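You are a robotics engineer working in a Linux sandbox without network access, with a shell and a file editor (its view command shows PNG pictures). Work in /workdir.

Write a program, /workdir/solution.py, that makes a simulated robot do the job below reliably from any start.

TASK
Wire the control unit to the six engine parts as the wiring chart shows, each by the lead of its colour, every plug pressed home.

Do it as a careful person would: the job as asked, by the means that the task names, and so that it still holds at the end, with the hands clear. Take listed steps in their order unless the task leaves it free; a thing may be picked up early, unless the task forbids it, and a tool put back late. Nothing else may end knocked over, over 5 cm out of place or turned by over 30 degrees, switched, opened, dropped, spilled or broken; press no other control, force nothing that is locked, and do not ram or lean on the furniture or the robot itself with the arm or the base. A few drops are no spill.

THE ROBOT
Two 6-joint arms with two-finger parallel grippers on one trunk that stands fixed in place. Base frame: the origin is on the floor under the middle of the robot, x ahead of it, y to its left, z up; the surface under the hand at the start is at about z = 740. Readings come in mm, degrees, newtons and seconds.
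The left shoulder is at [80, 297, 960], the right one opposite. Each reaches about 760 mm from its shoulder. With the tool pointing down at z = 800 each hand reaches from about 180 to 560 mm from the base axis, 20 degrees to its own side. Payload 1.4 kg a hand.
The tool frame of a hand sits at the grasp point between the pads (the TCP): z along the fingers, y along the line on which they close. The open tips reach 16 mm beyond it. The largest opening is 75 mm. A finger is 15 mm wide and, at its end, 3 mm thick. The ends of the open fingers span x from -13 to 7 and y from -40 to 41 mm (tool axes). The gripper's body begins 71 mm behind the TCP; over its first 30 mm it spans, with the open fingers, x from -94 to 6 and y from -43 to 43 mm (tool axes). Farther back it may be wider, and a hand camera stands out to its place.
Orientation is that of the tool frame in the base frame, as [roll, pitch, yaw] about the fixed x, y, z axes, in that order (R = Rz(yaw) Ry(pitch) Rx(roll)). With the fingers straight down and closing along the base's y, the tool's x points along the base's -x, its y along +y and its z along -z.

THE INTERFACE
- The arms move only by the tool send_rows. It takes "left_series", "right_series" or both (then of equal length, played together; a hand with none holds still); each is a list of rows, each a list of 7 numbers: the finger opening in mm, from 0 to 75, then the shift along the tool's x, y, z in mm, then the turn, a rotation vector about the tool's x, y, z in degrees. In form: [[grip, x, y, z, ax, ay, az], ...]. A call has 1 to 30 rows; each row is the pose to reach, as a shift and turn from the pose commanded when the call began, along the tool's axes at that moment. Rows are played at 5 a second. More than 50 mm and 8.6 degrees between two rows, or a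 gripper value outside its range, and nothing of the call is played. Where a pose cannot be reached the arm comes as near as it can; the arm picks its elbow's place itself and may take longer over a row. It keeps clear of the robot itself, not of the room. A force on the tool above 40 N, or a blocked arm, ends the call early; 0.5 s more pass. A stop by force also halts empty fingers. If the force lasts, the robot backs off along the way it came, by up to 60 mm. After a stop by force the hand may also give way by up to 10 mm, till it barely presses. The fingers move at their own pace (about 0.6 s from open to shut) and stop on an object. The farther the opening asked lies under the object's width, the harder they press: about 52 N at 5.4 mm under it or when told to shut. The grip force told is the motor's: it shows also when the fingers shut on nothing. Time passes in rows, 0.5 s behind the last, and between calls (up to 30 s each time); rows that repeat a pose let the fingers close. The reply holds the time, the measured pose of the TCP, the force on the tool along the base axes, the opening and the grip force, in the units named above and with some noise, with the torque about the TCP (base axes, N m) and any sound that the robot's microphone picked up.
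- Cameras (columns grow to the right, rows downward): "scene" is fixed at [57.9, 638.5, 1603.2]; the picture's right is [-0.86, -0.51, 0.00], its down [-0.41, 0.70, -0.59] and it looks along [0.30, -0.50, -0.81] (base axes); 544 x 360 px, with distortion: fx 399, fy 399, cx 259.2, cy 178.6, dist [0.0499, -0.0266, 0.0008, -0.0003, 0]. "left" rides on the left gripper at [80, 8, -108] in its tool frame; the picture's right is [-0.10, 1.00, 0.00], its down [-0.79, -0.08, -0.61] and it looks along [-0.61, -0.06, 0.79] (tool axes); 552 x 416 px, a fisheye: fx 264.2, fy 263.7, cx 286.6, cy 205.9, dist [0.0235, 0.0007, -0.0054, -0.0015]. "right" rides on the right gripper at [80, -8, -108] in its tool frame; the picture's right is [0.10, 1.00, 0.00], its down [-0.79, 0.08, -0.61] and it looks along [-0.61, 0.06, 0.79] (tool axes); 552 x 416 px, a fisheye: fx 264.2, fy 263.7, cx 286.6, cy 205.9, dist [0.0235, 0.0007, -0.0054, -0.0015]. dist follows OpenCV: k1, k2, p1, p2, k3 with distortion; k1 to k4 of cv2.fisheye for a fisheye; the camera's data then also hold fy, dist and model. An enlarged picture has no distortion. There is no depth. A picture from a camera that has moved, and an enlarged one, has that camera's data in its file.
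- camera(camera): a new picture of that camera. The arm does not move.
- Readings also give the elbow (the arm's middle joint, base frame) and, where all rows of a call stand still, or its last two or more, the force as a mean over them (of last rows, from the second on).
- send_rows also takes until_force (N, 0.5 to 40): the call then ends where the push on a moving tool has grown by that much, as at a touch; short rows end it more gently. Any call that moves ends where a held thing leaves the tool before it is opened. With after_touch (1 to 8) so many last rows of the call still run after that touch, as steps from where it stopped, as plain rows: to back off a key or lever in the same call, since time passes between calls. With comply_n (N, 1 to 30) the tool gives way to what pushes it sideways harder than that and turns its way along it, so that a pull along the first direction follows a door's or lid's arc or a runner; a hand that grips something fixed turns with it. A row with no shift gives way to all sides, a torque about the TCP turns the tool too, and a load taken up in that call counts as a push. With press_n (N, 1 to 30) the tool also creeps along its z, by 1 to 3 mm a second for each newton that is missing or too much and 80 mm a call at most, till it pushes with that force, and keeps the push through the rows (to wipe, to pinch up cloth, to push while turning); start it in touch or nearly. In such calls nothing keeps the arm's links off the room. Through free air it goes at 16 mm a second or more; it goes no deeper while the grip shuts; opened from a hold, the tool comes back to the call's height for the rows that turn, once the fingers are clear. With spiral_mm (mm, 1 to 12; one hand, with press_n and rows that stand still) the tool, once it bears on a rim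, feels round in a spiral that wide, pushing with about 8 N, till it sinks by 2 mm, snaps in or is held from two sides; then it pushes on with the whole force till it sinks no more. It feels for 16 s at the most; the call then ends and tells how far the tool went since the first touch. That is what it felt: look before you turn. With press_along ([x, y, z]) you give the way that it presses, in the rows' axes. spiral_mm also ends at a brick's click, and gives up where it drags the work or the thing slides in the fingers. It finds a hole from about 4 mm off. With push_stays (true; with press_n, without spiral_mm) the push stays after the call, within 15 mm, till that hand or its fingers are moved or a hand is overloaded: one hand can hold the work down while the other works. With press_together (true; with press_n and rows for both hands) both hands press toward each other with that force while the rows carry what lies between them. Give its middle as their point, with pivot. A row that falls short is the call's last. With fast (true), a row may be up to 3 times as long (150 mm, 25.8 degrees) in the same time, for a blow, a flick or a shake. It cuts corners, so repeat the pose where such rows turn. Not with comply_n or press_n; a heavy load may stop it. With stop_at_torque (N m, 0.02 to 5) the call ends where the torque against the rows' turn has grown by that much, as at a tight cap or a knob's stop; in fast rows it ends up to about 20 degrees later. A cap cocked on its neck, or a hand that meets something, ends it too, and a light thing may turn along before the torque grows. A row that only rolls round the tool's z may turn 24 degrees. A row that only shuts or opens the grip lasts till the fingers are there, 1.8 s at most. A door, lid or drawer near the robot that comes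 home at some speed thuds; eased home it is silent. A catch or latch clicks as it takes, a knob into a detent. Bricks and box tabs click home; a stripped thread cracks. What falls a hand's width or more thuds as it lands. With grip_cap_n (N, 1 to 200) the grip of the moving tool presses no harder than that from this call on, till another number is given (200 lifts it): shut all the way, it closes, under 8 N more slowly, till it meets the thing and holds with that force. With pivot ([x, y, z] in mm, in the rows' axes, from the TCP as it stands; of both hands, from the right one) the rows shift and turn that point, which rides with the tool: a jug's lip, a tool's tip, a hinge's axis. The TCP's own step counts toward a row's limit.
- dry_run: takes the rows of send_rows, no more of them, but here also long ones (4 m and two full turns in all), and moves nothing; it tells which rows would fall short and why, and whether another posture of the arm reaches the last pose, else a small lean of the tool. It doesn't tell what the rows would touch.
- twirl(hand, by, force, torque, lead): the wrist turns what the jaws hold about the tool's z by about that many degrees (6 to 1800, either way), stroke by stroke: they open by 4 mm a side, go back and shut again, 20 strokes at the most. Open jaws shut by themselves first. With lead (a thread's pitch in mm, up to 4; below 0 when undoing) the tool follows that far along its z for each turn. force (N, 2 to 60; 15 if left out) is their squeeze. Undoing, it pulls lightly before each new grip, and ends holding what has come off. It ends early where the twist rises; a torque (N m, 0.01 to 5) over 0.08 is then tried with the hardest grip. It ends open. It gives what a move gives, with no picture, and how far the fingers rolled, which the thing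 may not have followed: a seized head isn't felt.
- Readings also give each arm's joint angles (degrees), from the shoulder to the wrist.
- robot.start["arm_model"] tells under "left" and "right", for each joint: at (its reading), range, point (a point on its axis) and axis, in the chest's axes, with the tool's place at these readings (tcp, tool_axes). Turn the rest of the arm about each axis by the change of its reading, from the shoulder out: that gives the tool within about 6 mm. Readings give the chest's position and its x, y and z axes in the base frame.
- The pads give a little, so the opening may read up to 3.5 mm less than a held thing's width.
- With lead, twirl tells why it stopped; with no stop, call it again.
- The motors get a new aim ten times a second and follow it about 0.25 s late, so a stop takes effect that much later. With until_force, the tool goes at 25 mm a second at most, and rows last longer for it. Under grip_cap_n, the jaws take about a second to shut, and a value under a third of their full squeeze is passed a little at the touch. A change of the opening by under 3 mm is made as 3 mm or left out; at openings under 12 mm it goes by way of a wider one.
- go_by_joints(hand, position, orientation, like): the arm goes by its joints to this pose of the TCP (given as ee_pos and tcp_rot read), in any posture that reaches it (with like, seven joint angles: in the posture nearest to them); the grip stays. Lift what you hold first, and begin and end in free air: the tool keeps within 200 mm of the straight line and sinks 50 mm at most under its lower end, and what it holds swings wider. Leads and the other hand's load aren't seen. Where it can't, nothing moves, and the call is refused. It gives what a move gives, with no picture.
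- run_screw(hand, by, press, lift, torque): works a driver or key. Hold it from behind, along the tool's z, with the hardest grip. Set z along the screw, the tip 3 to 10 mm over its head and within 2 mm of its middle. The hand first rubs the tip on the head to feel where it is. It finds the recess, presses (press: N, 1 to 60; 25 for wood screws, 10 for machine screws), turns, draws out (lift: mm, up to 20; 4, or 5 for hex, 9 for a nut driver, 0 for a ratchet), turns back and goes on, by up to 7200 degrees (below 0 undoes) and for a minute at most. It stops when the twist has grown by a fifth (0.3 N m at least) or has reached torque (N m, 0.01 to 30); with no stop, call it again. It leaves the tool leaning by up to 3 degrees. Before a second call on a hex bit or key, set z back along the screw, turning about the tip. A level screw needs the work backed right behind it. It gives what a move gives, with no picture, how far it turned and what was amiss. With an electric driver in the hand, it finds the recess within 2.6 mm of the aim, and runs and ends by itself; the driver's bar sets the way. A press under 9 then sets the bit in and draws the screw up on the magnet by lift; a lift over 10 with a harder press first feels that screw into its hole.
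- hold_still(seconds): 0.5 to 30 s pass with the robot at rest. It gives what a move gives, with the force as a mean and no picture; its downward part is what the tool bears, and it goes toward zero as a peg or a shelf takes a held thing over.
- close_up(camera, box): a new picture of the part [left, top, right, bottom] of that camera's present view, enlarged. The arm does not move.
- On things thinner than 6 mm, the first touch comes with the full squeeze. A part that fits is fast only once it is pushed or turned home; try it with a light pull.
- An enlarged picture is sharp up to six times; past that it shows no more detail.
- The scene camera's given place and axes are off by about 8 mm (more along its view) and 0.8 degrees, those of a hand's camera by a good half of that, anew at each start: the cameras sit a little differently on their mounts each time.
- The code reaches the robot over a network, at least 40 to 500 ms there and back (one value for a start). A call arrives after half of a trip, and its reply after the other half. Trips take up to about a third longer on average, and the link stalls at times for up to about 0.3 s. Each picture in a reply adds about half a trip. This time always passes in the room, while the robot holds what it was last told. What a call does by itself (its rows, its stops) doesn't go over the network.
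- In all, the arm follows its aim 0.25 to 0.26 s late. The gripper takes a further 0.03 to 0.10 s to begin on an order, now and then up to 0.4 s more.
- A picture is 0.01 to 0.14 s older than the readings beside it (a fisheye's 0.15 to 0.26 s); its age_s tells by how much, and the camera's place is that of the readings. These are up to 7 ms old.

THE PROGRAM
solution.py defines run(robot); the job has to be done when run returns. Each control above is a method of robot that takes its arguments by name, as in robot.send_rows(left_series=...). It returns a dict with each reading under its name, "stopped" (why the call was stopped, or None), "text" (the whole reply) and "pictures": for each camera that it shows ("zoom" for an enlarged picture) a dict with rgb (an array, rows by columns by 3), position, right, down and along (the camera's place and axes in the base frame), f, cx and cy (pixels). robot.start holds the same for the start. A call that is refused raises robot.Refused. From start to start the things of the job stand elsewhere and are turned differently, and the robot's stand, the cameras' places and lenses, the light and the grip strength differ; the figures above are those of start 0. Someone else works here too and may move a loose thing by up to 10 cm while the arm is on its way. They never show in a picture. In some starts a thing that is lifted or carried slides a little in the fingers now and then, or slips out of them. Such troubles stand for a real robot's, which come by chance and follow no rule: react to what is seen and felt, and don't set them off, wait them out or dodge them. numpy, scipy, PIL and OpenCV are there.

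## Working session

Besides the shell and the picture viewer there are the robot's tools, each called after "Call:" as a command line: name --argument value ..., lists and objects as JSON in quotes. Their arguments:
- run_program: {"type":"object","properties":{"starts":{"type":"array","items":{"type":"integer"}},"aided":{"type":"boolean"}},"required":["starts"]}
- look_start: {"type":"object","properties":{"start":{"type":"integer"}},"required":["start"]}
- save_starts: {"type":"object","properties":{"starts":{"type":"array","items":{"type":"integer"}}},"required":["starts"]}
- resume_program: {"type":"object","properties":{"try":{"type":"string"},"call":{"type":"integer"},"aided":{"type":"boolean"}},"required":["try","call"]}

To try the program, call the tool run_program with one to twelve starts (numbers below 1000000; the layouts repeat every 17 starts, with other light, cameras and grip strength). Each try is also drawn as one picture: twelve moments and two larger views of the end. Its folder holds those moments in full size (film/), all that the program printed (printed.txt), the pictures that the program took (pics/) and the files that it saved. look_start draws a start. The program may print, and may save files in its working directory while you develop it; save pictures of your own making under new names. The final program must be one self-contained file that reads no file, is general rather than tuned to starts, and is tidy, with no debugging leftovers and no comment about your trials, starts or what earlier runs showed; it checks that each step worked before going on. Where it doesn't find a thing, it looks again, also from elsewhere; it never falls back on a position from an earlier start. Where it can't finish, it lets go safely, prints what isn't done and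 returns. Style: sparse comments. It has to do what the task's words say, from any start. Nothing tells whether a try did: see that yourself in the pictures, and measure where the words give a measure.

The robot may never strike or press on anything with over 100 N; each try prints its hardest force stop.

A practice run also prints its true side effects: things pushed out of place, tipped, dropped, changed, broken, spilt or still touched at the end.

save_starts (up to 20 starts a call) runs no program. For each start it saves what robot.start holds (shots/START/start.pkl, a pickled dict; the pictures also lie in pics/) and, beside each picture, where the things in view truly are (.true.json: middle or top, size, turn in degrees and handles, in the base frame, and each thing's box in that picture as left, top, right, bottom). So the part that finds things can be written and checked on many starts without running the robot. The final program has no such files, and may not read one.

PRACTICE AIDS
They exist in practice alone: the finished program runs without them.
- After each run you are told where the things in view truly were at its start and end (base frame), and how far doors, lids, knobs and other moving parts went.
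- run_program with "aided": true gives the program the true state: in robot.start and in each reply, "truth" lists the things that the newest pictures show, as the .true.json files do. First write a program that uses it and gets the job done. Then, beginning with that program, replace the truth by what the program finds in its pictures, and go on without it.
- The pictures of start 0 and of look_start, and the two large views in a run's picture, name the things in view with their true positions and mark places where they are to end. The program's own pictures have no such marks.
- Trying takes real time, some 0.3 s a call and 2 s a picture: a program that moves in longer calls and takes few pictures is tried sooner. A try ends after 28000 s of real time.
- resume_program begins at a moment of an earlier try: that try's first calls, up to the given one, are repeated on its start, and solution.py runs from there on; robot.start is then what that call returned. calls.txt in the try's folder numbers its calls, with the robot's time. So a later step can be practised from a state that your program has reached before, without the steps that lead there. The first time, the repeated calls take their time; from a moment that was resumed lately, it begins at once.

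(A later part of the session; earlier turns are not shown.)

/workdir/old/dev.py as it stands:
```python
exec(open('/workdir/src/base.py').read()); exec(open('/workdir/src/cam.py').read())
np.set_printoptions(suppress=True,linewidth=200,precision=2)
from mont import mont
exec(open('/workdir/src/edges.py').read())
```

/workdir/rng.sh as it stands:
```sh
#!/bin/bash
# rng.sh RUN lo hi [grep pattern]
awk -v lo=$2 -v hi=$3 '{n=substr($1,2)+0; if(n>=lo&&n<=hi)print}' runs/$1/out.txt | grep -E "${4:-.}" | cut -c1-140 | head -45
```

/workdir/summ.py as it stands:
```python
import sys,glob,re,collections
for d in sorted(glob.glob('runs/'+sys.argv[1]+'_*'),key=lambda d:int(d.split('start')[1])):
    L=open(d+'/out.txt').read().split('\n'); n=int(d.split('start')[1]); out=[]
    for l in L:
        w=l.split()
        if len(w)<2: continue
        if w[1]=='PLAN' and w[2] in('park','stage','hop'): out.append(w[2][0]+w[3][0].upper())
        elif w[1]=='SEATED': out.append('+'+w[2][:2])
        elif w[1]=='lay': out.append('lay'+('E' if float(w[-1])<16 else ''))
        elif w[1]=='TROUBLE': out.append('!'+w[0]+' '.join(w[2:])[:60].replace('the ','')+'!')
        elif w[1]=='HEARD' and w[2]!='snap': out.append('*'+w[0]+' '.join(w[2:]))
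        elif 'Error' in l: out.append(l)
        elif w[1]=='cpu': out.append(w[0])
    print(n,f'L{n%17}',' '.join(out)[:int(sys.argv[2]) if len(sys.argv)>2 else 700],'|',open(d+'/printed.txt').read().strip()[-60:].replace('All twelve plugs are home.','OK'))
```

Call:
run_program --starts '[164,138,80,109,95,94,100,68,69,71,72,73]'

```text
start 164: the program ran to its end; ended at 2493 s after 1402 calls; force stops 2, the hardest at 40 N; side effects: none; picture: runs/042_start164/film.png
truly, at the start (base frame, mm): blue lead middle [486.0, -127.0, 781.0]; blue plug middle [438.0, -32.0, 747.0], turned 29.0 degrees; blue plug middle [478.0, -10.0, 747.0], turned 29.0 degrees; red lead middle [387.0, -37.0, 743.0]; red plug middle [397.0, 93.0, 747.0], turned -14.0 degrees; red plug middle [442.0, 81.0, 747.0], turned -14.0 degrees; yellow lead middle [332.0, -221.0, 743.0]; yellow plug middle [259.0, -113.0, 747.0], turned 24.0 degrees; yellow plug middle [301.0, -94.0, 747.0], turned 24.0 degrees; green lead middle [313.0, 415.0, 743.0]; green plug middle [252.0, 300.0, 747.0], turned 162.0 degrees; green plug middle [296.0, 286.0, 747.0], turned 162.0 degrees; orange lead middle [270.0, 162.0, 743.0]; orange plug middle [263.0, 32.0, 747.0], turned -173.0 degrees; orange plug middle [308.0, 38.0, 747.0], turned -173.0 degrees; white lead middle [467.0, 362.0, 769.0]
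truly, at the end (base frame, mm): blue lead middle [397.0, 308.0, 788.0]; blue plug middle [479.0, 356.0, 788.0], turned -90.0 degrees; blue plug middle [479.0, 190.0, 788.0], turned -90.0 degrees; red lead middle [380.0, 302.0, 763.0]; red plug middle [479.0, 452.0, 787.0], turned -90.0 degrees; red plug middle [479.0, 150.0, 787.0], turned -91.0 degrees; yellow lead middle [361.0, 14.0, 765.0]; yellow plug middle [479.0, 110.0, 788.0], turned -90.0 degrees; yellow plug middle [479.0, -86.0, 788.0], turned -90.0 degrees; green lead middle [361.0, 169.0, 765.0]; green plug middle [479.0, 70.0, 788.0], turned -91.0 degrees; green plug middle [479.0, 266.0, 788.0], turned -89.0 degrees; orange lead middle [379.0, -122.0, 777.0]; orange plug middle [479.0, 30.0, 788.0], turned 90.0 degrees; orange plug middle [479.0, -272.0, 788.0], turned 90.0 degrees; white lead middle [360.0, -99.0, 768.0]
All twelve plugs are home.

start 138: the program ran to its end; ended at 1721 s after 993 calls; force stops 0; side effects: none; picture: runs/042_start138/film.png
truly, at the start (base frame, mm): blue lead middle [473.0, -142.0, 772.0]; blue plug middle [431.0, -33.0, 747.0], turned 13.0 degrees; blue plug middle [475.0, -21.0, 747.0], turned 14.0 degrees; red lead middle [400.0, 77.0, 743.0]; red plug middle [325.0, 183.0, 747.0], turned 25.0 degrees; red plug middle [367.0, 203.0, 747.0], turned 25.0 degrees; yellow lead middle [369.0, -155.0, 743.0]; yellow plug middle [326.0, -32.0, 747.0], turned 9.0 degrees; yellow plug middle [372.0, -25.0, 747.0], turned 9.0 degrees; green lead middle [294.0, 451.0, 743.0]; green plug middle [255.0, 327.0, 747.0], turned 173.0 degrees; green plug middle [301.0, 321.0, 747.0], turned 173.0 degrees; orange lead middle [219.0, 244.0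, 743.0]; orange plug middle [230.0, 114.0, 747.0], turned -165.0 degrees; orange plug middle [274.0, 126.0, 747.0], turned -165.0 degrees; white lead middle [463.0, 422.0, 743.0]
truly, at the end (base frame, mm): blue lead middle [390.0, 319.0, 762.0]; blue plug middle [479.0, 240.0, 788.0], turned -90.0 degrees; blue plug middle [479.0, 406.0, 788.0], turned 90.0 degrees; red lead middle [380.0, 352.0, 765.0]; red plug middle [479.0, 502.0, 788.0], turned -90.0 degrees; red plug middle [479.0, 200.0, 788.0], turned -90.0 degrees; yellow lead middle [361.0, 61.0, 767.0]; yellow plug middle [479.0, 160.0, 788.0], turned -90.0 degrees; yellow plug middle [479.0, -36.0, 788.0], turned -90.0 degrees; green lead middle [361.0, 219.0, 765.0]; green plug middle [479.0, 120.0, 788.0], turned -91.0 degrees; green plug middle [479.0, 316.0, 788.0], turned -90.0 degrees; orange lead middle [380.0, -71.0, 774.0]; orange plug middle [479.0, -222.0, 788.0], turned -90.0 degrees; orange plug middle [478.0, 80.0, 789.0], turned -88.0 degrees; white lead middle [359.0, -48.0, 763.0]
All twelve plugs are home.

start 80: the program ran to its end; ended at 1878 s after 1007 calls; force stops 0; side effects: none; picture: runs/042_start80/film.png
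truly, at the start (base frame, mm): blue lead middle [459.0, -252.0, 743.0]; blue plug middle [480.0, -124.0, 747.0], turned -20.0 degrees; blue plug middle [523.0, -139.0, 747.0], turned -20.0 degrees; red lead middle [482.0, -54.0, 743.0]; red plug middle [486.0, 52.0, 747.0], turned 21.0 degrees; red plug middle [529.0, 68.0, 747.0], turned 21.0 degrees; yellow lead middle [370.0, -322.0, 743.0]; yellow plug middle [303.0, -211.0, 747.0], turned 21.0 degrees; yellow plug middle [346.0, -194.0, 747.0], turned 21.0 degrees; green lead middle [280.0, 345.0, 743.0]; green plug middle [297.0, 216.0, 747.0], turned -162.0 degrees; green plug middle [341.0, 230.0, 747.0], turned -162.0 degrees; orange lead middle [328.0, 116.0, 743.0]; orange plug middle [286.0, -5.0, 747.0], turned -170.0 degrees; orange plug middle [331.0, 3.0, 747.0], turned -170.0 degrees; white lead middle [481.0, 296.0, 743.0]
truly, at the end (base frame, mm): blue lead middle [422.0, 221.0, 766.0]; blue plug middle [529.0, 140.0, 788.0], turned -90.0 degrees; blue plug middle [529.0, 306.0, 788.0], turned -90.0 degrees; red lead middle [435.0, 254.0, 767.0]; red plug middle [529.0, 402.0, 788.0], turned -89.0 degrees; red plug middle [529.0, 100.0, 788.0], turned -90.0 degrees; yellow lead middle [412.0, -38.0, 765.0]; yellow plug middle [529.0, 60.0, 788.0], turned -90.0 degrees; yellow plug middle [529.0, -136.0, 788.0], turned -90.0 degrees; green lead middle [412.0, 121.0, 765.0]; green plug middle [529.0, 20.0, 788.0], turned -90.0 degrees; green plug middle [529.0, 216.0, 788.0], turned -90.0 degrees; orange lead middle [437.0, -163.0, 773.0]; orange plug middle [529.0, -322.0, 787.0], turned -90.0 degrees; orange plug middle [529.0, -20.0, 788.0], turned -90.0 degrees; white lead middle [408.0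, -138.0, 766.0]
All twelve plugs are home.

start 109: the program ran to its end; ended at 1491 s after 915 calls; force stops 1, the hardest at 40 N; side effects: none; picture: runs/042_start109/film.png
truly, at the start (base frame, mm): blue lead middle [467.0, -323.0, 743.0]; blue plug middle [417.0, -205.0, 747.0], turned 17.0 degrees; blue plug middle [461.0, -192.0, 747.0], turned 17.0 degrees; red lead middle [405.0, 38.0, 743.0]; red plug middle [392.0, 167.0, 747.0], turned -4.0 degrees; red plug middle [438.0, 164.0, 747.0], turned -4.0 degrees; yellow lead middle [362.0, -194.0, 743.0]; yellow plug middle [277.0, -98.0, 747.0], turned 36.0 degrees; yellow plug middle [314.0, -71.0, 747.0], turned 36.0 degrees; green lead middle [284.0, 453.0, 746.0]; green plug middle [221.0, 334.0, 747.0], turned 163.0 degrees; green plug middle [276.0, 326.0, 747.0], turned 164.0 degrees; orange lead middle [282.0, 198.0, 743.0]; orange plug middle [251.0, 83.0, 747.0], turned 163.0 degrees; orange plug middle [295.0, 70.0, 747.0], turned 163.0 degrees; white lead middle [280.0, 410.0, 743.0]
truly, at the end (base frame, mm): blue lead middle [359.0, 277.0, 764.0]; blue plug middle [479.0, 356.0, 788.0], turned -90.0 degrees; blue plug middle [479.0, 190.0, 788.0], turned -90.0 degrees; red lead middle [380.0, 300.0, 765.0]; red plug middle [479.0, 452.0, 788.0], turned -90.0 degrees; red plug middle [479.0, 150.0, 788.0], turned -90.0 degrees; yellow lead middle [361.0, 16.0, 765.0]; yellow plug middle [479.0, 110.0, 788.0], turned -90.0 degrees; yellow plug middle [479.0, -86.0, 788.0], turned -90.0 degrees; green lead middle [362.0, 170.0, 765.0]; green plug middle [479.0, 70.0, 788.0], turned -90.0 degrees; green plug middle [479.0, 266.0, 788.0], turned -90.0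 degrees; orange lead middle [377.0, -123.0, 769.0]; orange plug middle [479.0, -272.0, 787.0], turned -90.0 degrees; orange plug middle [479.0, 30.0, 788.0], turned -90.0 degrees; white lead middle [358.0, -87.0, 764.0]
All twelve plugs are home.

start 95: the program ran to its end; ended at 1680 s after 935 calls; force stops 0; side effects: none; picture: runs/042_start95/film.png
truly, at the start (base frame, mm): blue lead middle [377.0, -283.0, 746.0]; blue plug middle [414.0, -159.0, 751.0], turned -26.0 degrees; blue plug middle [444.0, -173.0, 747.0], turned -22.0 degrees; red lead middle [407.0, -4.0, 764.0]; red plug middle [399.0, 106.0, 747.0], turned -30.0 degrees; red plug middle [439.0, 83.0, 747.0], turned -30.0 degrees; yellow lead middle [397.0, -202.0, 743.0]; yellow plug middle [375.0, -74.0, 747.0], turned -4.0 degrees; yellow plug middle [422.0, -75.0, 747.0], turned -1.0 degrees; green lead middle [390.0, 431.0, 743.0]; green plug middle [319.0, 322.0, 747.0], turned 157.0 degrees; green plug middle [361.0, 304.0, 747.0], turned 157.0 degrees; orange lead middle [363.0, 136.0, 743.0]; orange plug middle [304.0, 20.0, 747.0], turned 163.0 degrees; orange plug middle [348.0, 7.0, 747.0], turned 163.0 degrees; white lead middle [478.0, 424.0, 743.0]
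truly, at the end (base frame, mm): blue lead middle [422.0, 273.0, 766.0]; blue plug middle [529.0, 190.0, 788.0], turned -90.0 degrees; blue plug middle [529.0, 356.0, 788.0], turned -90.0 degrees; red lead middle [436.0, 299.0, 774.0]; red plug middle [529.0, 452.0, 788.0], turned -90.0 degrees; red plug middle [529.0, 150.0, 788.0], turned -90.0 degrees; yellow lead middle [411.0, 14.0, 766.0]; yellow plug middle [529.0, 110.0, 788.0], turned -90.0 degrees; yellow plug middle [529.0, -86.0, 788.0], turned -90.0 degrees; green lead middle [411.0, 166.0, 767.0]; green plug middle [529.0, 70.0, 789.0], turned -90.0 degrees; green plug middle [529.0, 266.0, 788.0], turned -90.0 degrees; orange lead middle [427.0, -121.0, 776.0]; orange plug middle [529.0, 30.0, 788.0], turned 90.0 degrees; orange plug middle [529.0, -272.0, 788.0], turned 90.0 degrees; white lead middle [408.0, -89.0, 767.0]
All twelve plugs are home.

start 94: the program ran to its end; ended at 2183 s after 1257 calls; force stops 0; side effects: none; picture: runs/042_start94/film.png
truly, at the start (base frame, mm): blue lead middle [471.0, -254.0, 743.0]; blue plug middle [436.0, -134.0, 747.0], turned 16.0 degrees; blue plug middle [481.0, -122.0, 747.0], turned 16.0 degrees; red lead middle [450.0, 15.0, 743.0]; red plug middle [386.0, 126.0, 747.0], turned 24.0 degrees; red plug middle [428.0, 145.0, 747.0], turned 24.0 degrees; yellow lead middle [264.0, -300.0, 743.0]; yellow plug middle [248.0, -171.0, 747.0], turned -3.0 degrees; yellow plug middle [294.0, -174.0, 747.0], turned -3.0 degrees; green lead middle [294.0, 395.0, 744.0]; green plug middle [235.0, 292.0, 747.0], turned 169.0 degrees; green plug middle [277.0, 256.0, 747.0], turned 169.0 degrees; orange lead middle [345.0,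 19.0, 743.0]; orange plug middle [287.0, -95.0, 747.0], turned 160.0 degrees; orange plug middle [330.0, -111.0, 747.0], turned 160.0 degrees; white lead middle [357.0, 398.0, 744.0]
truly, at the end (base frame, mm): blue lead middle [372.0, 219.0, 766.0]; blue plug middle [479.0, 141.0, 788.0], turned -92.0 degrees; blue plug middle [479.0, 306.0, 788.0], turned -89.0 degrees; red lead middle [383.0, 248.0, 764.0]; red plug middle [479.0, 402.0, 788.0], turned -90.0 degrees; red plug middle [479.0, 100.0, 788.0], turned -91.0 degrees; yellow lead middle [361.0, -39.0, 766.0]; yellow plug middle [479.0, 59.0, 788.0], turned -89.0 degrees; yellow plug middle [479.0, -136.0, 788.0], turned -90.0 degrees; green lead middle [366.0, 108.0, 769.0]; green plug middle [479.0, 216.0, 788.0], turned -90.0 degrees; green plug middle [479.0, 20.0, 788.0], turned 90.0 degrees; orange lead middle [377.0, -171.0, 780.0]; orange plug middle [479.0, -20.0, 788.0], turned 90.0 degrees; orange plug middle [479.0, -322.0, 788.0], turned 90.0 degrees; white lead middle [360.0, -142.0, 772.0]
All twelve plugs are home.

start 100: the program ran to its end; ended at 1772 s after 923 calls; force stops 0; side effects: none; picture: runs/042_start100/film.png
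truly, at the start (base frame, mm): blue lead middle [421.0, -282.0, 744.0]; blue plug middle [407.0, -153.0, 747.0], turned 0.0 degrees; blue plug middle [452.0, -156.0, 747.0], turned -6.0 degrees; red lead middle [476.0, -15.0, 743.0]; red plug middle [456.0, 113.0, 747.0], turned -2.0 degrees; red plug middle [501.0, 112.0, 747.0], turned -1.0 degrees; yellow lead middle [355.0, -272.0, 744.0]; yellow plug middle [290.0, -162.0, 747.0], turned 22.0 degrees; yellow plug middle [326.0, -146.0, 747.0], turned 19.0 degrees; green lead middle [365.0, 377.0, 743.0]; green plug middle [310.0, 259.0, 747.0], turned 165.0 degrees; green plug middle [354.0, 247.0, 747.0], turned 164.0 degrees; orange lead middle [405.0, 110.0, 743.0]; orange plug middle [317.0, 14.0, 747.0], turned 148.0 degrees; orange plug middle [357.0, -11.0, 747.0], turned 148.0 degrees; white lead middle [435.0, 402.0, 744.0]
truly, at the end (base frame, mm): blue lead middle [423.0, 277.0, 767.0]; blue plug middle [529.0, 190.0, 788.0], turned -90.0 degrees; blue plug middle [529.0, 356.0, 788.0], turned -90.0 degrees; red lead middle [431.0, 301.0, 765.0]; red plug middle [529.0, 452.0, 788.0], turned -90.0 degrees; red plug middle [529.0, 150.0, 788.0], turned -90.0 degrees; yellow lead middle [412.0, 13.0, 765.0]; yellow plug middle [529.0, 110.0, 788.0], turned -89.0 degrees; yellow plug middle [529.0, -86.0, 788.0], turned -90.0 degrees; green lead middle [444.0, 188.0, 772.0]; green plug middle [529.0, 266.0, 788.0], turned -90.0 degrees; green plug middle [529.0, 70.0, 788.0], turned -90.0 degrees; orange lead middle [435.0, -122.0, 774.0]; orange plug middle [529.0, 30.0, 788.0], turned -90.0 degrees; orange plug middle [529.0, -272.0, 788.0], turned -90.0 degrees; white lead middle [409.0,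 -87.0, 764.0]
All twelve plugs are home.

start 68: the program ran to its end; ended at 1836 s after 924 calls; force stops 1, the hardest at 40 N; side effects: none; picture: runs/042_start68/film.png
truly, at the start (base frame, mm): blue lead middle [372.0, -159.0, 743.0]; blue plug middle [356.0, -31.0, 747.0], turned -3.0 degrees; blue plug middle [402.0, -33.0, 747.0], turned -3.0 degrees; red lead middle [444.0, 46.0, 743.0]; red plug middle [372.0, 155.0, 747.0], turned 23.0 degrees; red plug middle [414.0, 173.0, 747.0], turned 23.0 degrees; yellow lead middle [289.0, -153.0, 743.0]; yellow plug middle [265.0, -25.0, 747.0], turned 0.0 degrees; yellow plug middle [311.0, -25.0, 747.0], turned 0.0 degrees; green lead middle [248.0, 459.0, 743.0]; green plug middle [246.0, 329.0, 747.0], turned -171.0 degrees; green plug middle [291.0, 336.0, 747.0], turned -171.0 degrees; orange lead middle [279.0, 235.0, 743.0]; orange plug middle [258.0, 128.0, 747.0], turned 170.0 degrees; orange plug middle [304.0, 120.0, 747.0], turned 170.0 degrees; white lead middle [377.0, 429.0, 743.0]
truly, at the end (base frame, mm): blue lead middle [358.0, 323.0, 764.0]; blue plug middle [479.0, 406.0, 788.0], turned -90.0 degrees; blue plug middle [479.0, 240.0, 788.0], turned -90.0 degrees; red lead middle [381.0, 352.0, 765.0]; red plug middle [479.0, 502.0, 788.0], turned -90.0 degrees; red plug middle [479.0, 200.0, 788.0], turned -90.0 degrees; yellow lead middle [361.0, 62.0, 765.0]; yellow plug middle [479.0, 160.0, 788.0], turned -90.0 degrees; yellow plug middle [479.0, -36.0, 788.0], turned -90.0 degrees; green lead middle [361.0, 220.0, 765.0]; green plug middle [479.0, 120.0, 788.0], turned -90.0 degrees; green plug middle [479.0, 316.0, 788.0], turned -90.0 degrees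; orange lead middle [380.0, -71.0, 777.0]; orange plug middle [479.0, 80.0, 788.0], turned 91.0 degrees; orange plug middle [479.0, -222.0, 788.0], turned 89.0 degrees; white lead middle [358.0, -39.0, 767.0]
All twelve plugs are home.

start 69: the program ran to its end; ended at 5154 s after 3083 calls; force stops 0; side effects: none; picture: runs/042_start69/film.png
truly, at the start (base frame, mm): blue lead middle [426.0, -221.0, 743.0]; blue plug middle [454.0, -94.0, 747.0], turned -23.0 degrees; blue plug middle [497.0, -112.0, 747.0], turned -23.0 degrees; red lead middle [497.0, 116.0, 743.0]; red plug middle [442.0, 234.0, 747.0], turned 15.0 degrees; red plug middle [486.0, 246.0, 747.0], turned 15.0 degrees; yellow lead middle [295.0, -236.0, 743.0]; yellow plug middle [320.0, -108.0, 747.0], turned -22.0 degrees; yellow plug middle [363.0, -125.0, 747.0], turned -22.0 degrees; green lead middle [410.0, 472.0, 745.0]; green plug middle [323.0, 376.0, 747.0], turned 147.0 degrees; green plug middle [360.0, 352.0, 748.0], turned 146.0 degrees; orange lead middle [247.0, 114.0, 741.0]; orange plug middle [287.0, -10.0, 747.0], turned -152.0 degrees; orange plug middle [327.0, 11.0, 747.0], turned -152.0 degrees; white lead middle [379.0, 466.0, 744.0]
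truly, at the end (base frame, mm): blue lead middle [423.0, 321.0, 765.0]; blue plug middle [529.0, 240.0, 788.0], turned -90.0 degrees; blue plug middle [529.0, 406.0, 788.0], turned -90.0 degrees; red lead middle [430.0, 352.0, 765.0]; red plug middle [529.0, 502.0, 788.0], turned -90.0 degrees; red plug middle [529.0, 200.0, 788.0], turned -91.0 degrees; yellow lead middle [411.0, 62.0, 764.0]; yellow plug middle [529.0, 160.0, 788.0], turned -90.0 degrees; yellow plug middle [529.0, -36.0, 788.0], turned -91.0 degrees; green lead middle [414.0, 224.0, 760.0]; green plug middle [529.0, 120.0, 788.0], turned -90.0 degrees; green plug middle [529.0, 316.0, 788.0], turned -89.0 degrees; orange lead middle [435.0, 5.0, 791.0]; orange plug middle [515.0, -144.0, 761.0], turned -73.0 degrees; orange plug middle [529.0, 80.0, 788.0], turned -90.0 degrees; white lead middle [408.0, -36.0, 764.0]
Not done: orange plug in socket THROTTLE.

start 71: the program ran to its end; ended at 1480 s after 903 calls; force stops 2, the hardest at 40 N; side effects: none; picture: runs/042_start71/film.png
truly, at the start (base frame, mm): blue lead middle [426.0, -199.0, 743.0]; blue plug middle [422.0, -68.0, 747.0], turned -3.0 degrees; blue plug middle [459.0, -76.0, 747.0], turned -9.0 degrees; red lead middle [429.0, 94.0, 743.0]; red plug middle [411.0, 222.0, 747.0], turned -2.0 degrees; red plug middle [457.0, 221.0, 747.0], turned -2.0 degrees; yellow lead middle [359.0, -187.0, 744.0]; yellow plug middle [319.0, -60.0, 747.0], turned 11.0 degrees; yellow plug middle [363.0, -60.0, 747.0], turned 12.0 degrees; green lead middle [332.0, 506.0, 743.0]; green plug middle [305.0, 379.0, 747.0], turned 178.0 degrees; green plug middle [351.0, 377.0, 747.0], turned 178.0 degrees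; orange lead middle [284.0, 277.0, 743.0]; orange plug middle [310.0, 150.0, 747.0], turned -158.0 degrees; orange plug middle [353.0, 167.0, 747.0], turned -158.0 degrees; white lead middle [383.0, 439.0, 743.0]
truly, at the end (base frame, mm): blue lead middle [423.0, 326.0, 765.0]; blue plug middle [529.0, 240.0, 788.0], turned -90.0 degrees; blue plug middle [529.0, 406.0, 788.0], turned -90.0 degrees; red lead middle [472.0, 328.0, 766.0]; red plug middle [529.0, 200.0, 788.0], turned -90.0 degrees; red plug middle [529.0, 502.0, 788.0], turned -90.0 degrees; yellow lead middle [411.0, 63.0, 765.0]; yellow plug middle [529.0, 160.0, 788.0], turned -90.0 degrees; yellow plug middle [529.0, -36.0, 788.0], turned -90.0 degrees; green lead middle [412.0, 219.0, 764.0]; green plug middle [529.0, 120.0, 788.0], turned -90.0 degrees; green plug middle [529.0, 316.0, 788.0], turned -90.0 degrees; orange lead middle [428.0, -73.0, 773.0]; orange plug middle [529.0, 79.0, 788.0], turned 92.0 degrees; orange plug middle [529.0, -222.0, 788.0], turned 90.0 degrees; white lead middle [412.0, -19.0, 765.0]
All twelve plugs are home.

start 72: the program ran to its end; ended at 1315 s after 836 calls; force stops 0; side effects: none; picture: runs/042_start72/film.png
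truly, at the start (base frame, mm): blue lead middle [426.0, -293.0, 743.0]; blue plug middle [412.0, -164.0, 747.0], turned -4.0 degrees; blue plug middle [458.0, -167.0, 747.0], turned -4.0 degrees; red lead middle [426.0, -13.0, 743.0]; red plug middle [418.0, 117.0, 747.0], turned -7.0 degrees; red plug middle [464.0, 112.0, 747.0], turned -7.0 degrees; yellow lead middle [279.0, -256.0, 743.0]; yellow plug middle [297.0, -127.0, 747.0], turned -18.0 degrees; yellow plug middle [341.0, -141.0, 747.0], turned -18.0 degrees; green lead middle [353.0, 457.0, 743.0]; green plug middle [317.0, 332.0, 747.0], turned 174.0 degrees; green plug middle [362.0, 327.0, 747.0], turned 174.0 degrees; orange lead middle [293.0, 206.0, 743.0]; orange plug middle [295.0, 76.0, 747.0], turned -169.0 degrees; orange plug middle [340.0, 85.0, 747.0], turned -169.0 degrees; white lead middle [425.0, 379.0, 743.0]
truly, at the end (base frame, mm): blue lead middle [422.0, 275.0, 766.0]; blue plug middle [529.0, 190.0, 789.0], turned -91.0 degrees; blue plug middle [529.0, 356.0, 788.0], turned -90.0 degrees; red lead middle [430.0, 301.0, 765.0]; red plug middle [529.0, 452.0, 788.0], turned -90.0 degrees; red plug middle [529.0, 150.0, 788.0], turned -90.0 degrees; yellow lead middle [412.0, 13.0, 763.0]; yellow plug middle [529.0, 110.0, 788.0], turned -90.0 degrees; yellow plug middle [529.0, -86.0, 788.0], turned -90.0 degrees; green lead middle [412.0, 170.0, 764.0]; green plug middle [529.0, 70.0, 788.0], turned -90.0 degrees; green plug middle [529.0, 266.0, 788.0], turned -90.0 degrees; orange lead middle [427.0, -120.0, 771.0]; orange plug middle [529.0, -272.0, 788.0], turned -91.0 degrees; orange plug middle [529.0, 30.0, 788.0], turned -90.0 degrees; white lead middle [408.0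, -90.0, 764.0]
All twelve plugs are home.

start 73: the program ran to its end; ended at 1309 s after 843 calls; force stops 0; side effects: none; picture: runs/042_start73/film.png
truly, at the start (base frame, mm): blue lead middle [352.0, -324.0, 743.0]; blue plug middle [392.0, -201.0, 747.0], turned -27.0 degrees; blue plug middle [433.0, -222.0, 747.0], turned -27.0 degrees; red lead middle [408.0, -74.0, 743.0]; red plug middle [332.0, 32.0, 747.0], turned 26.0 degrees; red plug middle [373.0, 52.0, 747.0], turned 26.0 degrees; yellow lead middle [267.0, -322.0, 743.0]; yellow plug middle [264.0, -191.0, 747.0], turned -4.0 degrees; yellow plug middle [307.0, -200.0, 747.0], turned -14.0 degrees; green lead middle [260.0, 375.0, 743.0]; green plug middle [262.0, 245.0, 747.0], turned -169.0 degrees; green plug middle [307.0, 253.0, 747.0], turned -169.0 degrees; orange lead middle [304.0, 16.0, 743.0]; orange plug middle [299.0, -107.0, 747.0], turned 174.0 degrees; orange plug middle [345.0, -112.0, 747.0], turned 174.0 degrees; white lead middle [456.0, 274.0, 743.0]
truly, at the end (base frame, mm): blue lead middle [372.0, 222.0, 765.0]; blue plug middle [479.0, 140.0, 788.0], turned -90.0 degrees; blue plug middle [479.0, 306.0, 787.0], turned -90.0 degrees; red lead middle [380.0, 250.0, 764.0]; red plug middle [479.0, 402.0, 787.0], turned -90.0 degrees; red plug middle [479.0, 100.0, 788.0], turned -90.0 degrees; yellow lead middle [361.0, -38.0, 764.0]; yellow plug middle [479.0, 60.0, 788.0], turned -89.0 degrees; yellow plug middle [479.0, -136.0, 788.0], turned -90.0 degrees; green lead middle [362.0, 119.0, 763.0]; green plug middle [479.0, 20.0, 788.0], turned -90.0 degrees; green plug middle [479.0, 216.0, 788.0], turned -90.0 degrees; orange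 lead middle [377.0, -174.0, 773.0]; orange plug middle [479.0, -322.0, 788.0], turned -90.0 degrees; orange plug middle [479.0, -21.0, 788.0], turned -89.0 degrees; white lead middle [358.0, -139.0, 767.0]
All twelve plugs are home.
```

```bash
cd /workdir && cp -r src old/src042 && python3 summ.py 042 900
```

```text
68 L0 hO pO pW sR ![149]fingers did not get red cable alone! sR +2 +PE pO sB +AI +1 hW pW sG +OX +4 sY +CR +3 sW +CO +6 sO +TH +5 ![908]audit PEDAL 1.77! [924] | OK
69 L1 pO hO pO pG pW sR ![274]audit 2 1.88! +2 +PE sB +1 +AI hW pW sG +OX sG +4 sY +CR +3 sW +6 +CO sO +TH *[983]pop +5 ![1024]audit: not home THROTTLE None! ![1081]audit: not home THROTTLE None! ![1116]no way to move orange lead! ![1154]no way to move orange lead! ![1192]no way to move orange lead! ![1230]no way to move orange lead! ![1268]no way to move orange lead! ![1306]no way to move orange lead! ![1344]no way to move orange lead! ![1382]no way to move orange lead! ![1420]no way to move orange lead! ![1458]no way to move orange lead! ![1496]no way to move orange lead! ![1534]no way to move orange lead! ![1572]no way to move orange lead! ![1612]no way to move orange lead! ![1647]no way to move orange lead! ![1686]no way to move orange lead! ![1724]no way to move orange lead! ![1759]no way to move orange lead! ![1797]no way to move orange lead! ![1835]no way to move orange lead! ![1874]no  | Not done: orange plug in socket THROTTLE.
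71 L3 hO pO pW sR ![193]left arm stopped short: stopped in row 8 (left hand): th! +PE +2 sB +1 +AI hW pW sG +OX +4 sY +CR +3 sW +6 +CO sO +TH ![837]draw [-27.5 -47.63 5. ]! +5 [903] | OK
72 L4 hO pO pW sR +2 +PE sB +1 +AI hW pW sG +OX +4 sY +CR +3 sW +6 +CO sO +TH +5 [836] | OK
73 L5 pO pW sR +2 +PE sB +1 +AI hW pW sG +OX +4 sY +CR +3 sW +6 +CO sO +TH ![772]orange plug does not go into socket 5! lay +5 [843] | OK
80 L12 hO pO pW sR +2 ![213]fingers do not get down beside red plug! sR +PE sB +1 +AI hW pW sG +OX +4 sY +CR +3 sW +CO +6 sO +TH ![862]fingers do not get down beside orange plug! ![872]no room for hand at orange plug! sO +5 ![948]audit THROTTLE 1.25! ![982]audit 2 1.88! [1007] | OK
94 L9 pO pW pG pW ![155]fingers did not get white cable alone! pW sR +2 sR +PE pW sB *[408]thud sB +1 +AI hW ![539]fingers did not get white cable alone! hW pW sG ![627]fingers did not get green cable alone! sG layE +OX ![756]green plug did not tip over! ![779]green plug did not tip over! sG +4 sY +CR +3 sW ![1016]white plug is not held squarely! sW +CO +6 sO +TH +5 [1257] | OK
95 L10 pW pG sR ![118]fingers did not get red cable alone! sR +PE +2 hO pO sB +1 +AI sG +OX +4 hW pW sY +CR +3 sW +6 +CO sO +TH +5 [935] | OK
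100 L15 hO pO pW pG sR +2 +PE pY sB +1 +AI hW pW sG +4 +OX sY +CR +3 sW +6 +CO sO +TH +5 [923] | OK
109 L7 hO pO pG pW sR +2 ![245]left arm stopped short: stopped in row 1 (left hand): th! +PE sB +AI +1 hW pW ![473]no way to move green lead! +OX +4 sY +CR +3 sW +6 +CO sO +TH lay +5 [915] | OK
138 L2 pW pB sR +PE +2 hB sB +1 +AI hW pW sG +OX +4 sY +CR +3 pO hO pO sW +CO +6 sO +TH +5 [993] | OK
164 L11 hO ![45]left arm stopped short: stopped in row 1 (left hand): th! hO pO pW pW sR +2 +PE hB sB sB ![425]draw [ 0. 55. 5.]! ![450]no room for hand at blue plug! sB layE ![566]draw [-47.63 27.5 5. ]! ![593]left arm stopped short: stopped in row 3 (left hand): th! +1 +AI hW pW sG ![828]audit OXYGEN 2.64! ![846]audit OXYGEN 1.82! ![867]audit OXYGEN 2.97! ![890]audit: not home OXYGEN 2.55! +OX ![913]audit: not home 4 None! ![920]audit OXYGEN 2.62! +4 sY +CR +3 sW sW +6 +CO sO +TH +5 ![1344]audit 1 1.17! ![1366]audit AIR 0.89! ![1386]audit PEDAL 2.28! [1402] | OK
```

View /workdir/runs/042_start69/film.png

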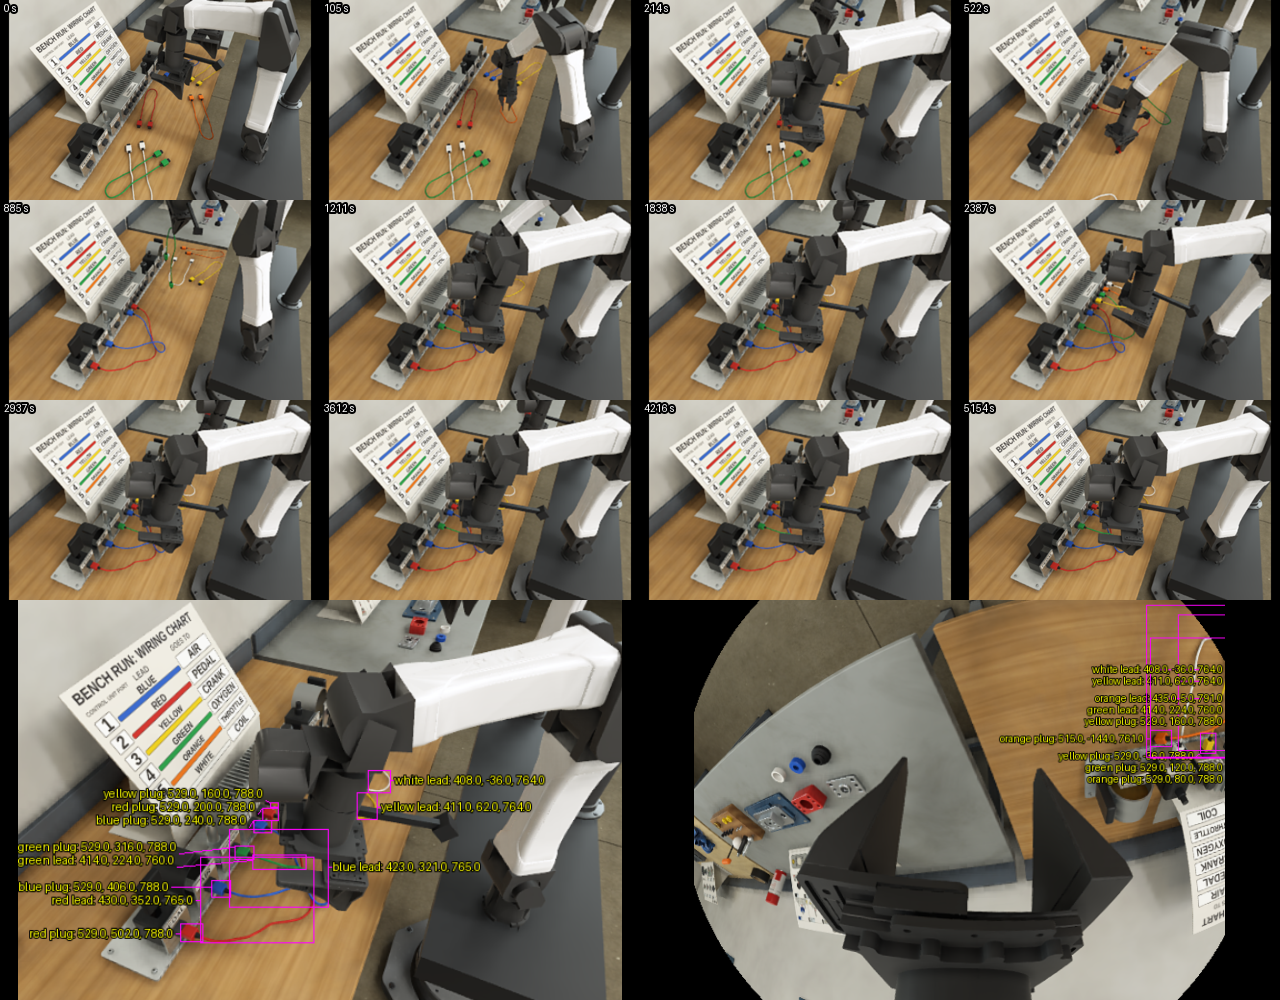

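```bash
cd /workdir && ./rng.sh 042_start69 935 1160 | cut -c1-220
```

```text
[935] inspect orange 0.63 0.84 [ 474.44 -260.27  747.04] [40.1   0.73  0.44]
[940] down 0.0 0 0.0 [-1.66  0.5   1.07] [-6.8 -1.9  7.9]
[941] grip 19.0
[943] held 0.59 1.0 1.0 [ 2.15  0.18 -0.83 -0.31 -0.24  0.89] 19.0
[948] sight 0.88 [-2.02  0.48 -1.16 -0.22  0.8  -0.04]
[949] held 0.61 1.0 1.0 [ 0.35 -0.09 -0.21 -0.26 -0.03  0.12] 19.0
[949] bench 1.0 [-0.29  0.87  0.62  0.06  0.04 -0.09]
[949] nose [-68.92  11.15  -0.55] [-0.42  0.43  0.18] [0.  0.2 1.3]
[952] held 0.61 0.98 0.98 [ 0.49  0.02 -0.27 -0.27 -0.04  0.  ] 19.0
[952] bench 1.0 [ 0.36 -2.31 -0.14  0.03  0.14 -0.05]
[952] nose [-36.29   7.72  -1.11] [-0.37  0.15  0.38] [-3.4  0.7  0.2]
[954] held 0.65 0.83 0.83 [-0.17 -0.06  0.19 -0.23 -0.53 -0.27] 19.0
[954] bench 1.0 [-0.3   0.04  0.1   0.04  0.13 -0.08]
[954] nose [-22.02   3.71   0.72] [-0.61 -0.4   0.01] [-3.3 -0.8  0.6]
[956] held 0.65 0.94 0.94 [-0.01 -0.04  0.02 -0.12  0.05 -0.11] 19.0
[956] bench 1.0 [ 0.11  0.27  0.17  0.01  0.07 -0.06]
[956] nose [-10.94   1.86  -0.17] [-0.83 -0.35 -0.05] [-2.7  0.6  0.5]
[958] held 0.66 0.98 0.98 [-0.15 -0.01  0.07 -0.01  0.14 -0.03] 19.0
[958] bench 1.0 [ 0.1   0.04 -0.16  0.06  0.07 -0.05]
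[958] nose [-4.38  0.3  -0.52] [-0.76 -0.21 -0.13] [-2.9  0.5 -0.5]
[959] touch [1.72 0.81 0.04]
[960] press 5 [ 5.08 -0.73  0.37] [-3.1  0.4 -0.3] False
[961] held 0.65 0.91 0.91 [ 0.16  0.09 -0.1   0.11 -0.17  0.31] 19.0
[961] bench 1.0 [ 2.12  0.03  0.72  0.09 -0.05 -0.08]
[961] nose [4.97 0.13 0.03] [-0.41 -0.97  0.01] [-3.1  0.4 -0.3]
[962] HEARD snap
[962] press 22.0 [ 5.89  0.17 -0.81] [ 0.1  0.3 -0.5] snap
[964] SEATED THROTTLE
[964] STEP orange
[967] inspect orange 0.57 0.84 [ 434.45 -231.75  745.64] [-24.85  -0.1   -0.17]
[967] best 8.51 5
[967] PLAN orange [-105.38 -369.87] -24.85 right (38 False 0) 5 8.51
[969] inspect orange 0.52 0.92 [ 432.71 -232.87  747.79] [-24.62   0.89  -0.45]
[972] inspect orange 0.62 0.96 [ 434.41 -234.51  747.68] [-25.17   0.42  -0.94]
[977] down 0.0 0 0.0 [0.43 0.17 1.62] [-2.8  1.   9. ]
[978] grip 19.0
[980] held 0.55 0.83 0.83 [ 3.03 -0.02 -0.53  0.51 -0.2   0.27] 19.0
[982] lag 14.98 [-4.8 -4.9 -1.1]
[983] HEARD pop
[985] sight 0.7 [-1.51  0.53 -0.22  0.1   0.74  0.1 ]
[986] held 0.5 0.95 0.95 [-0.01  0.14  0.22  0.19 -0.37 -0.01] 19.0
[986] bench 0.84 [0.61 2.25 3.06 0.22 0.4  0.04]
[986] nose [-69.05  -4.82  -3.37] [0.1  0.15 0.03] [2.2 2.  0.4]
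[989] held 0.52 0.91 0.91 [-0.01  0.    0.01  0.04 -0.05  0.02] 19.0
[989] bench 0.83 [ 1.26 -3.79 -2.45  0.08  0.03 -0.11]
```

```bash
cd /workdir && cat t52.py; cat rng.sh; cat maps.py | head -50
```

```text
"""t52.py RUN cols scale lo hi : zooms of a resumed or whole run between calls"""
from dev import *
d=glob.glob('/workdir/runs/'+sys.argv[1])[0]; start,calls=pickle.load(open(d+'/log.pkl','rb'))
fs=sorted((f for f in glob.glob(d+'/pics/*.png') if '/000_' not in f),key=lambda f:int(f.split('/')[-1].split('_')[0]))
todo=[(i,p) for i,c in enumerate(calls) if c[0] in('camera','close_up') for p in c[2].get('pictures',{}).values() if 'file' not in p]
ims=[]
for (i,p),f in zip(todo,fs[len(fs)-len(todo):]):
    if any(int(lo)<=i+1<=int(hi) for lo,hi in zip(sys.argv[4::2],sys.argv[5::2])):
        im=cv2.imread(f)[::-1,::-1]; s=float(sys.argv[3])*416/im.shape[0]; im=cv2.resize(im,None,fx=s,fy=s,interpolation=cv2.INTER_AREA)
        im=(255*(im/255.)**.7).astype(np.uint8); cv2.putText(im,str(i+1),(3,14),0,.5,(0,255,255),2); ims.append(im)
mont(ims,'v/m.png',int(sys.argv[2]),rot=False)
#!/bin/bash
# rng.sh RUN lo hi [grep pattern]
awk -v lo=$2 -v hi=$3 '{n=substr($1,2)+0; if(n>=lo&&n<=hi)print}' runs/$1/out.txt | grep -E "${4:-.}" | cut -c1-140 | head -45
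"""maps.py RUN lo hi: every survey (wide pictures in a row of overviews) as a picture strip"""
from dev import *
import copy
_z=open('/workdir/src/z_dev.py').read(); exec(_z[_z.index('_ARM ='):_z.index('class Recorder')])
def at(d,n=10**9):
    """job in the saved state at or before call n, and a generator of views"""
    rb=Replay(d); job=Job(rb); S=pickle.load(open(rb.d+'/states.pkl','rb')); k=max(k for k in S if k<=n); _restore(job,S[k]); rb.i=k
    def gen(want):
        for i,(n,kw,r) in enumerate(rb.calls):
            if n in('camera','close_up'):
                if i in want: yield i,View(picture(rb.d,i,rb.calls)[1],job.arms[kw['camera']=='right'])
            elif 'left_width' in r:
                for a in job.arms: a.read(r)
    return job,gen,rb
if __name__=='__main__':
  ims=[]
  for d,lo,hi in zip(*[iter(sys.argv[1:])]*3):
    job,gen,rb=at(d); calls=rb.calls
    idx=[i for i,c in enumerate(calls) if c[0]=='camera' and max(int(lo),26)<=i<=int(hi) and c[1]['camera']!='scene']
    rgb=None; last=-9
    def flush():
        if rgb is not None:
            o=np.clip(rgb,0,255).astype(np.uint8)[28:205,20:660,::-1][::-1,::-1].copy(); o=cv2.resize(o,None,fx=1.2,fy=1.2); cv2.putText(o,f'{d[-2:]} {last}',(3,14),0,.5,(0,255,255),1); ims.append(o)
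    for i,v in gen(idx):
        if v.arm.pose[2,3]<930 or v.width<60: continue
        if i-last>4: flush(); rgb=np.zeros((*CELLS.shape[:2],3),np.float32); rng=np.full(CELLS.shape[:2],700.)
        last=i
        P=apply(inv(v.pose)@job.room.bench,np.dstack([CELLS,np.full(CELLS.shape[:2],-44.7)])); ok=norm(P)<rng; ok[ok]=v.sees(P[ok],4.)
        rgb[ok]=sample(v.rgb,v.project(P))[ok]; rng[ok]=norm(P)[ok]
    flush()
  mont(ims,'v/m.png',2,rot=False)
```

```bash
cd /workdir && ./rng.sh 042_start69 1000 1200 | cut -c1-220; python3 t52.py 042_start69 4 0.75 905 912 965 969 985 985 1005 1030
```

```text
[1000] held 0.56 0.8 0.8 [-0.13  0.02  0.03 -0.05  0.05  0.1 ] 19.0
[1000] bench 0.77 [-1.19  0.33 -0.33  0.12  0.1  -0.14]
[1000] nose [ 4.2  -0.08 -0.02] [-0.52  0.91  1.61] [-3.8 -2.3  1.7]
[1006] held 0.53 0.9 0.9 [ 0.05 -0.02 -0.03 -0.09  0.12 -0.02] 19.0
[1006] bench 0.95 [-1.69  0.43 -0.45  0.01  0.32 -0.14]
[1006] nose [-32.07  -1.22   0.64] [-0.28  0.07 -0.23] [-4.2 -4.9  1.2]
[1008] held 0.53 0.93 0.93 [-0.17  0.01  0.04 -0.04  0.    0.04] 19.0
[1008] bench 0.9 [-0.36  0.07  0.23  0.11  0.15 -0.06]
[1008] nose [-23.09  -0.41   0.4 ] [-0.4   0.06 -0.14] [-4.8 -4.4  0.5]
[1010] held 0.54 0.78 0.78 [ 0.24  0.02 -0.05 -0.02 -0.1   0.02] 19.0
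[1010] bench 0.94 [ 0.16 -0.04  0.06  0.02  0.1  -0.11]
[1010] nose [-12.01   0.51  -0.85] [-0.43 -0.05 -0.22] [-3.8 -4.6  0.3]
[1012] held 0.58 0.78 0.78 [-0.13  0.02  0.07 -0.03 -0.05  0.01] 19.0
[1012] bench 0.94 [ 0.13  0.04 -0.39  0.02  0.02 -0.09]
[1012] nose [-3.7   0.36 -0.37] [-0.53 -0.02 -0.16] [-4.8 -5.5  0.2]
[1013] touch [ 2.36  0.24 -0.35]
[1014] press 5 [5.34 0.28 0.74] [-5.2 -1.2 -0.8] False
[1015] held 0.55 0.78 0.78 [ 0.19 -0.01 -0.07  0.   -0.08  0.02] 19.0
[1015] bench 0.91 [ 2.18 -0.6   0.66  0.15  0.05 -0.28]
[1015] nose [5.89 1.06 0.18] [-0.37 -0.91 -0.21] [-5.2 -1.2 -0.8]
[1016] HEARD snap
[1016] press 22.0 [ 5.56  0.62 -0.27] [-0.8  0.8  0.3] snap
[1018] SEATED 5
[1018] STEP audit
[1020] audit THROTTLE right 0.71 -0.71 0.0 [ 0.  0.  0. -0. -0. -0.]
[1022] audit THROTTLE right 0.8 -0.71 0.0 [ 0.46  0.    0.   -0.   -0.    0.01]
[1024] audit THROTTLE right 0.94 -0.77 0.0 [ 0.  0.  0. -0.  0. -0.]
[1024] TROUBLE audit: not home THROTTLE None
[1026] audit COIL right 0.74 0.63 0.82 [ 0.96  0.72 -0.31 -0.86  0.92 -0.81]
[1028] audit CRANK right 0.75 0.66 0.89 [ 1.03  0.83 -0.39 -1.24  0.43 -1.57]
[1030] audit 6 right 0.9 0.65 0.92 [ 1.23  0.41 -0.59 -1.04 -0.62 -0.62]
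[1032] audit 5 right 0.94 0.65 0.67 [ 1.35  0.16 -0.22 -1.12 -0.87  0.47]
[1034] audit 4 right 0.97 0.66 0.7 [ 1.29  0.05 -0.31 -1.01 -0.93  0.66]
[1036] audit 3 right 0.96 0.67 0.81 [ 1.41  0.23 -0.49 -1.62 -0.91 -0.54]
[1039] audit 2 left 0.93 0.62 0.62 [ 1.16  0.17 -0.37  0.22 -0.95 -1.74]
[1041] audit 1 left 0.92 0.64 0.83 [ 1.33 -0.22 -0.55  0.93 -0.57  0.65]
[1043] audit OXYGEN left 0.73 0.67 0.68 [ 0.83 -0.35 -0.06  0.02  1.1   1.32]
[1045] audit AIR left 0.76 0.65 0.74 [ 1.01 -0.41 -0.46  0.91  0.69  0.92]
[1047] audit PEDAL left 0.8 0.67 0.62 [ 0.66  0.29 -0.07 -0.05  0.2   1.03]
[1047] STEP orange
[1051] inspect orange 0.27 0.22 [ 526.34 -142.26  751.16] [-22.24  31.33   1.44]
[1054] inspect orange -0.7 0.18 [475.16  73.83 746.94] [-0.38 -0.06  0.85]
[1055] inspect orange -0.51 0.06 [553.51 125.88 748.27] [-89.55  -0.33  -0.1 ]
[1068] inspect orange 0.35 0.25 [ 526.57 -144.07  751.66] [-30.53  29.9    2.78]
[1069] inspect orange -0.5 0.05 [529.75 -36.91 746.94] [-22.68   0.04  -0.11]
```

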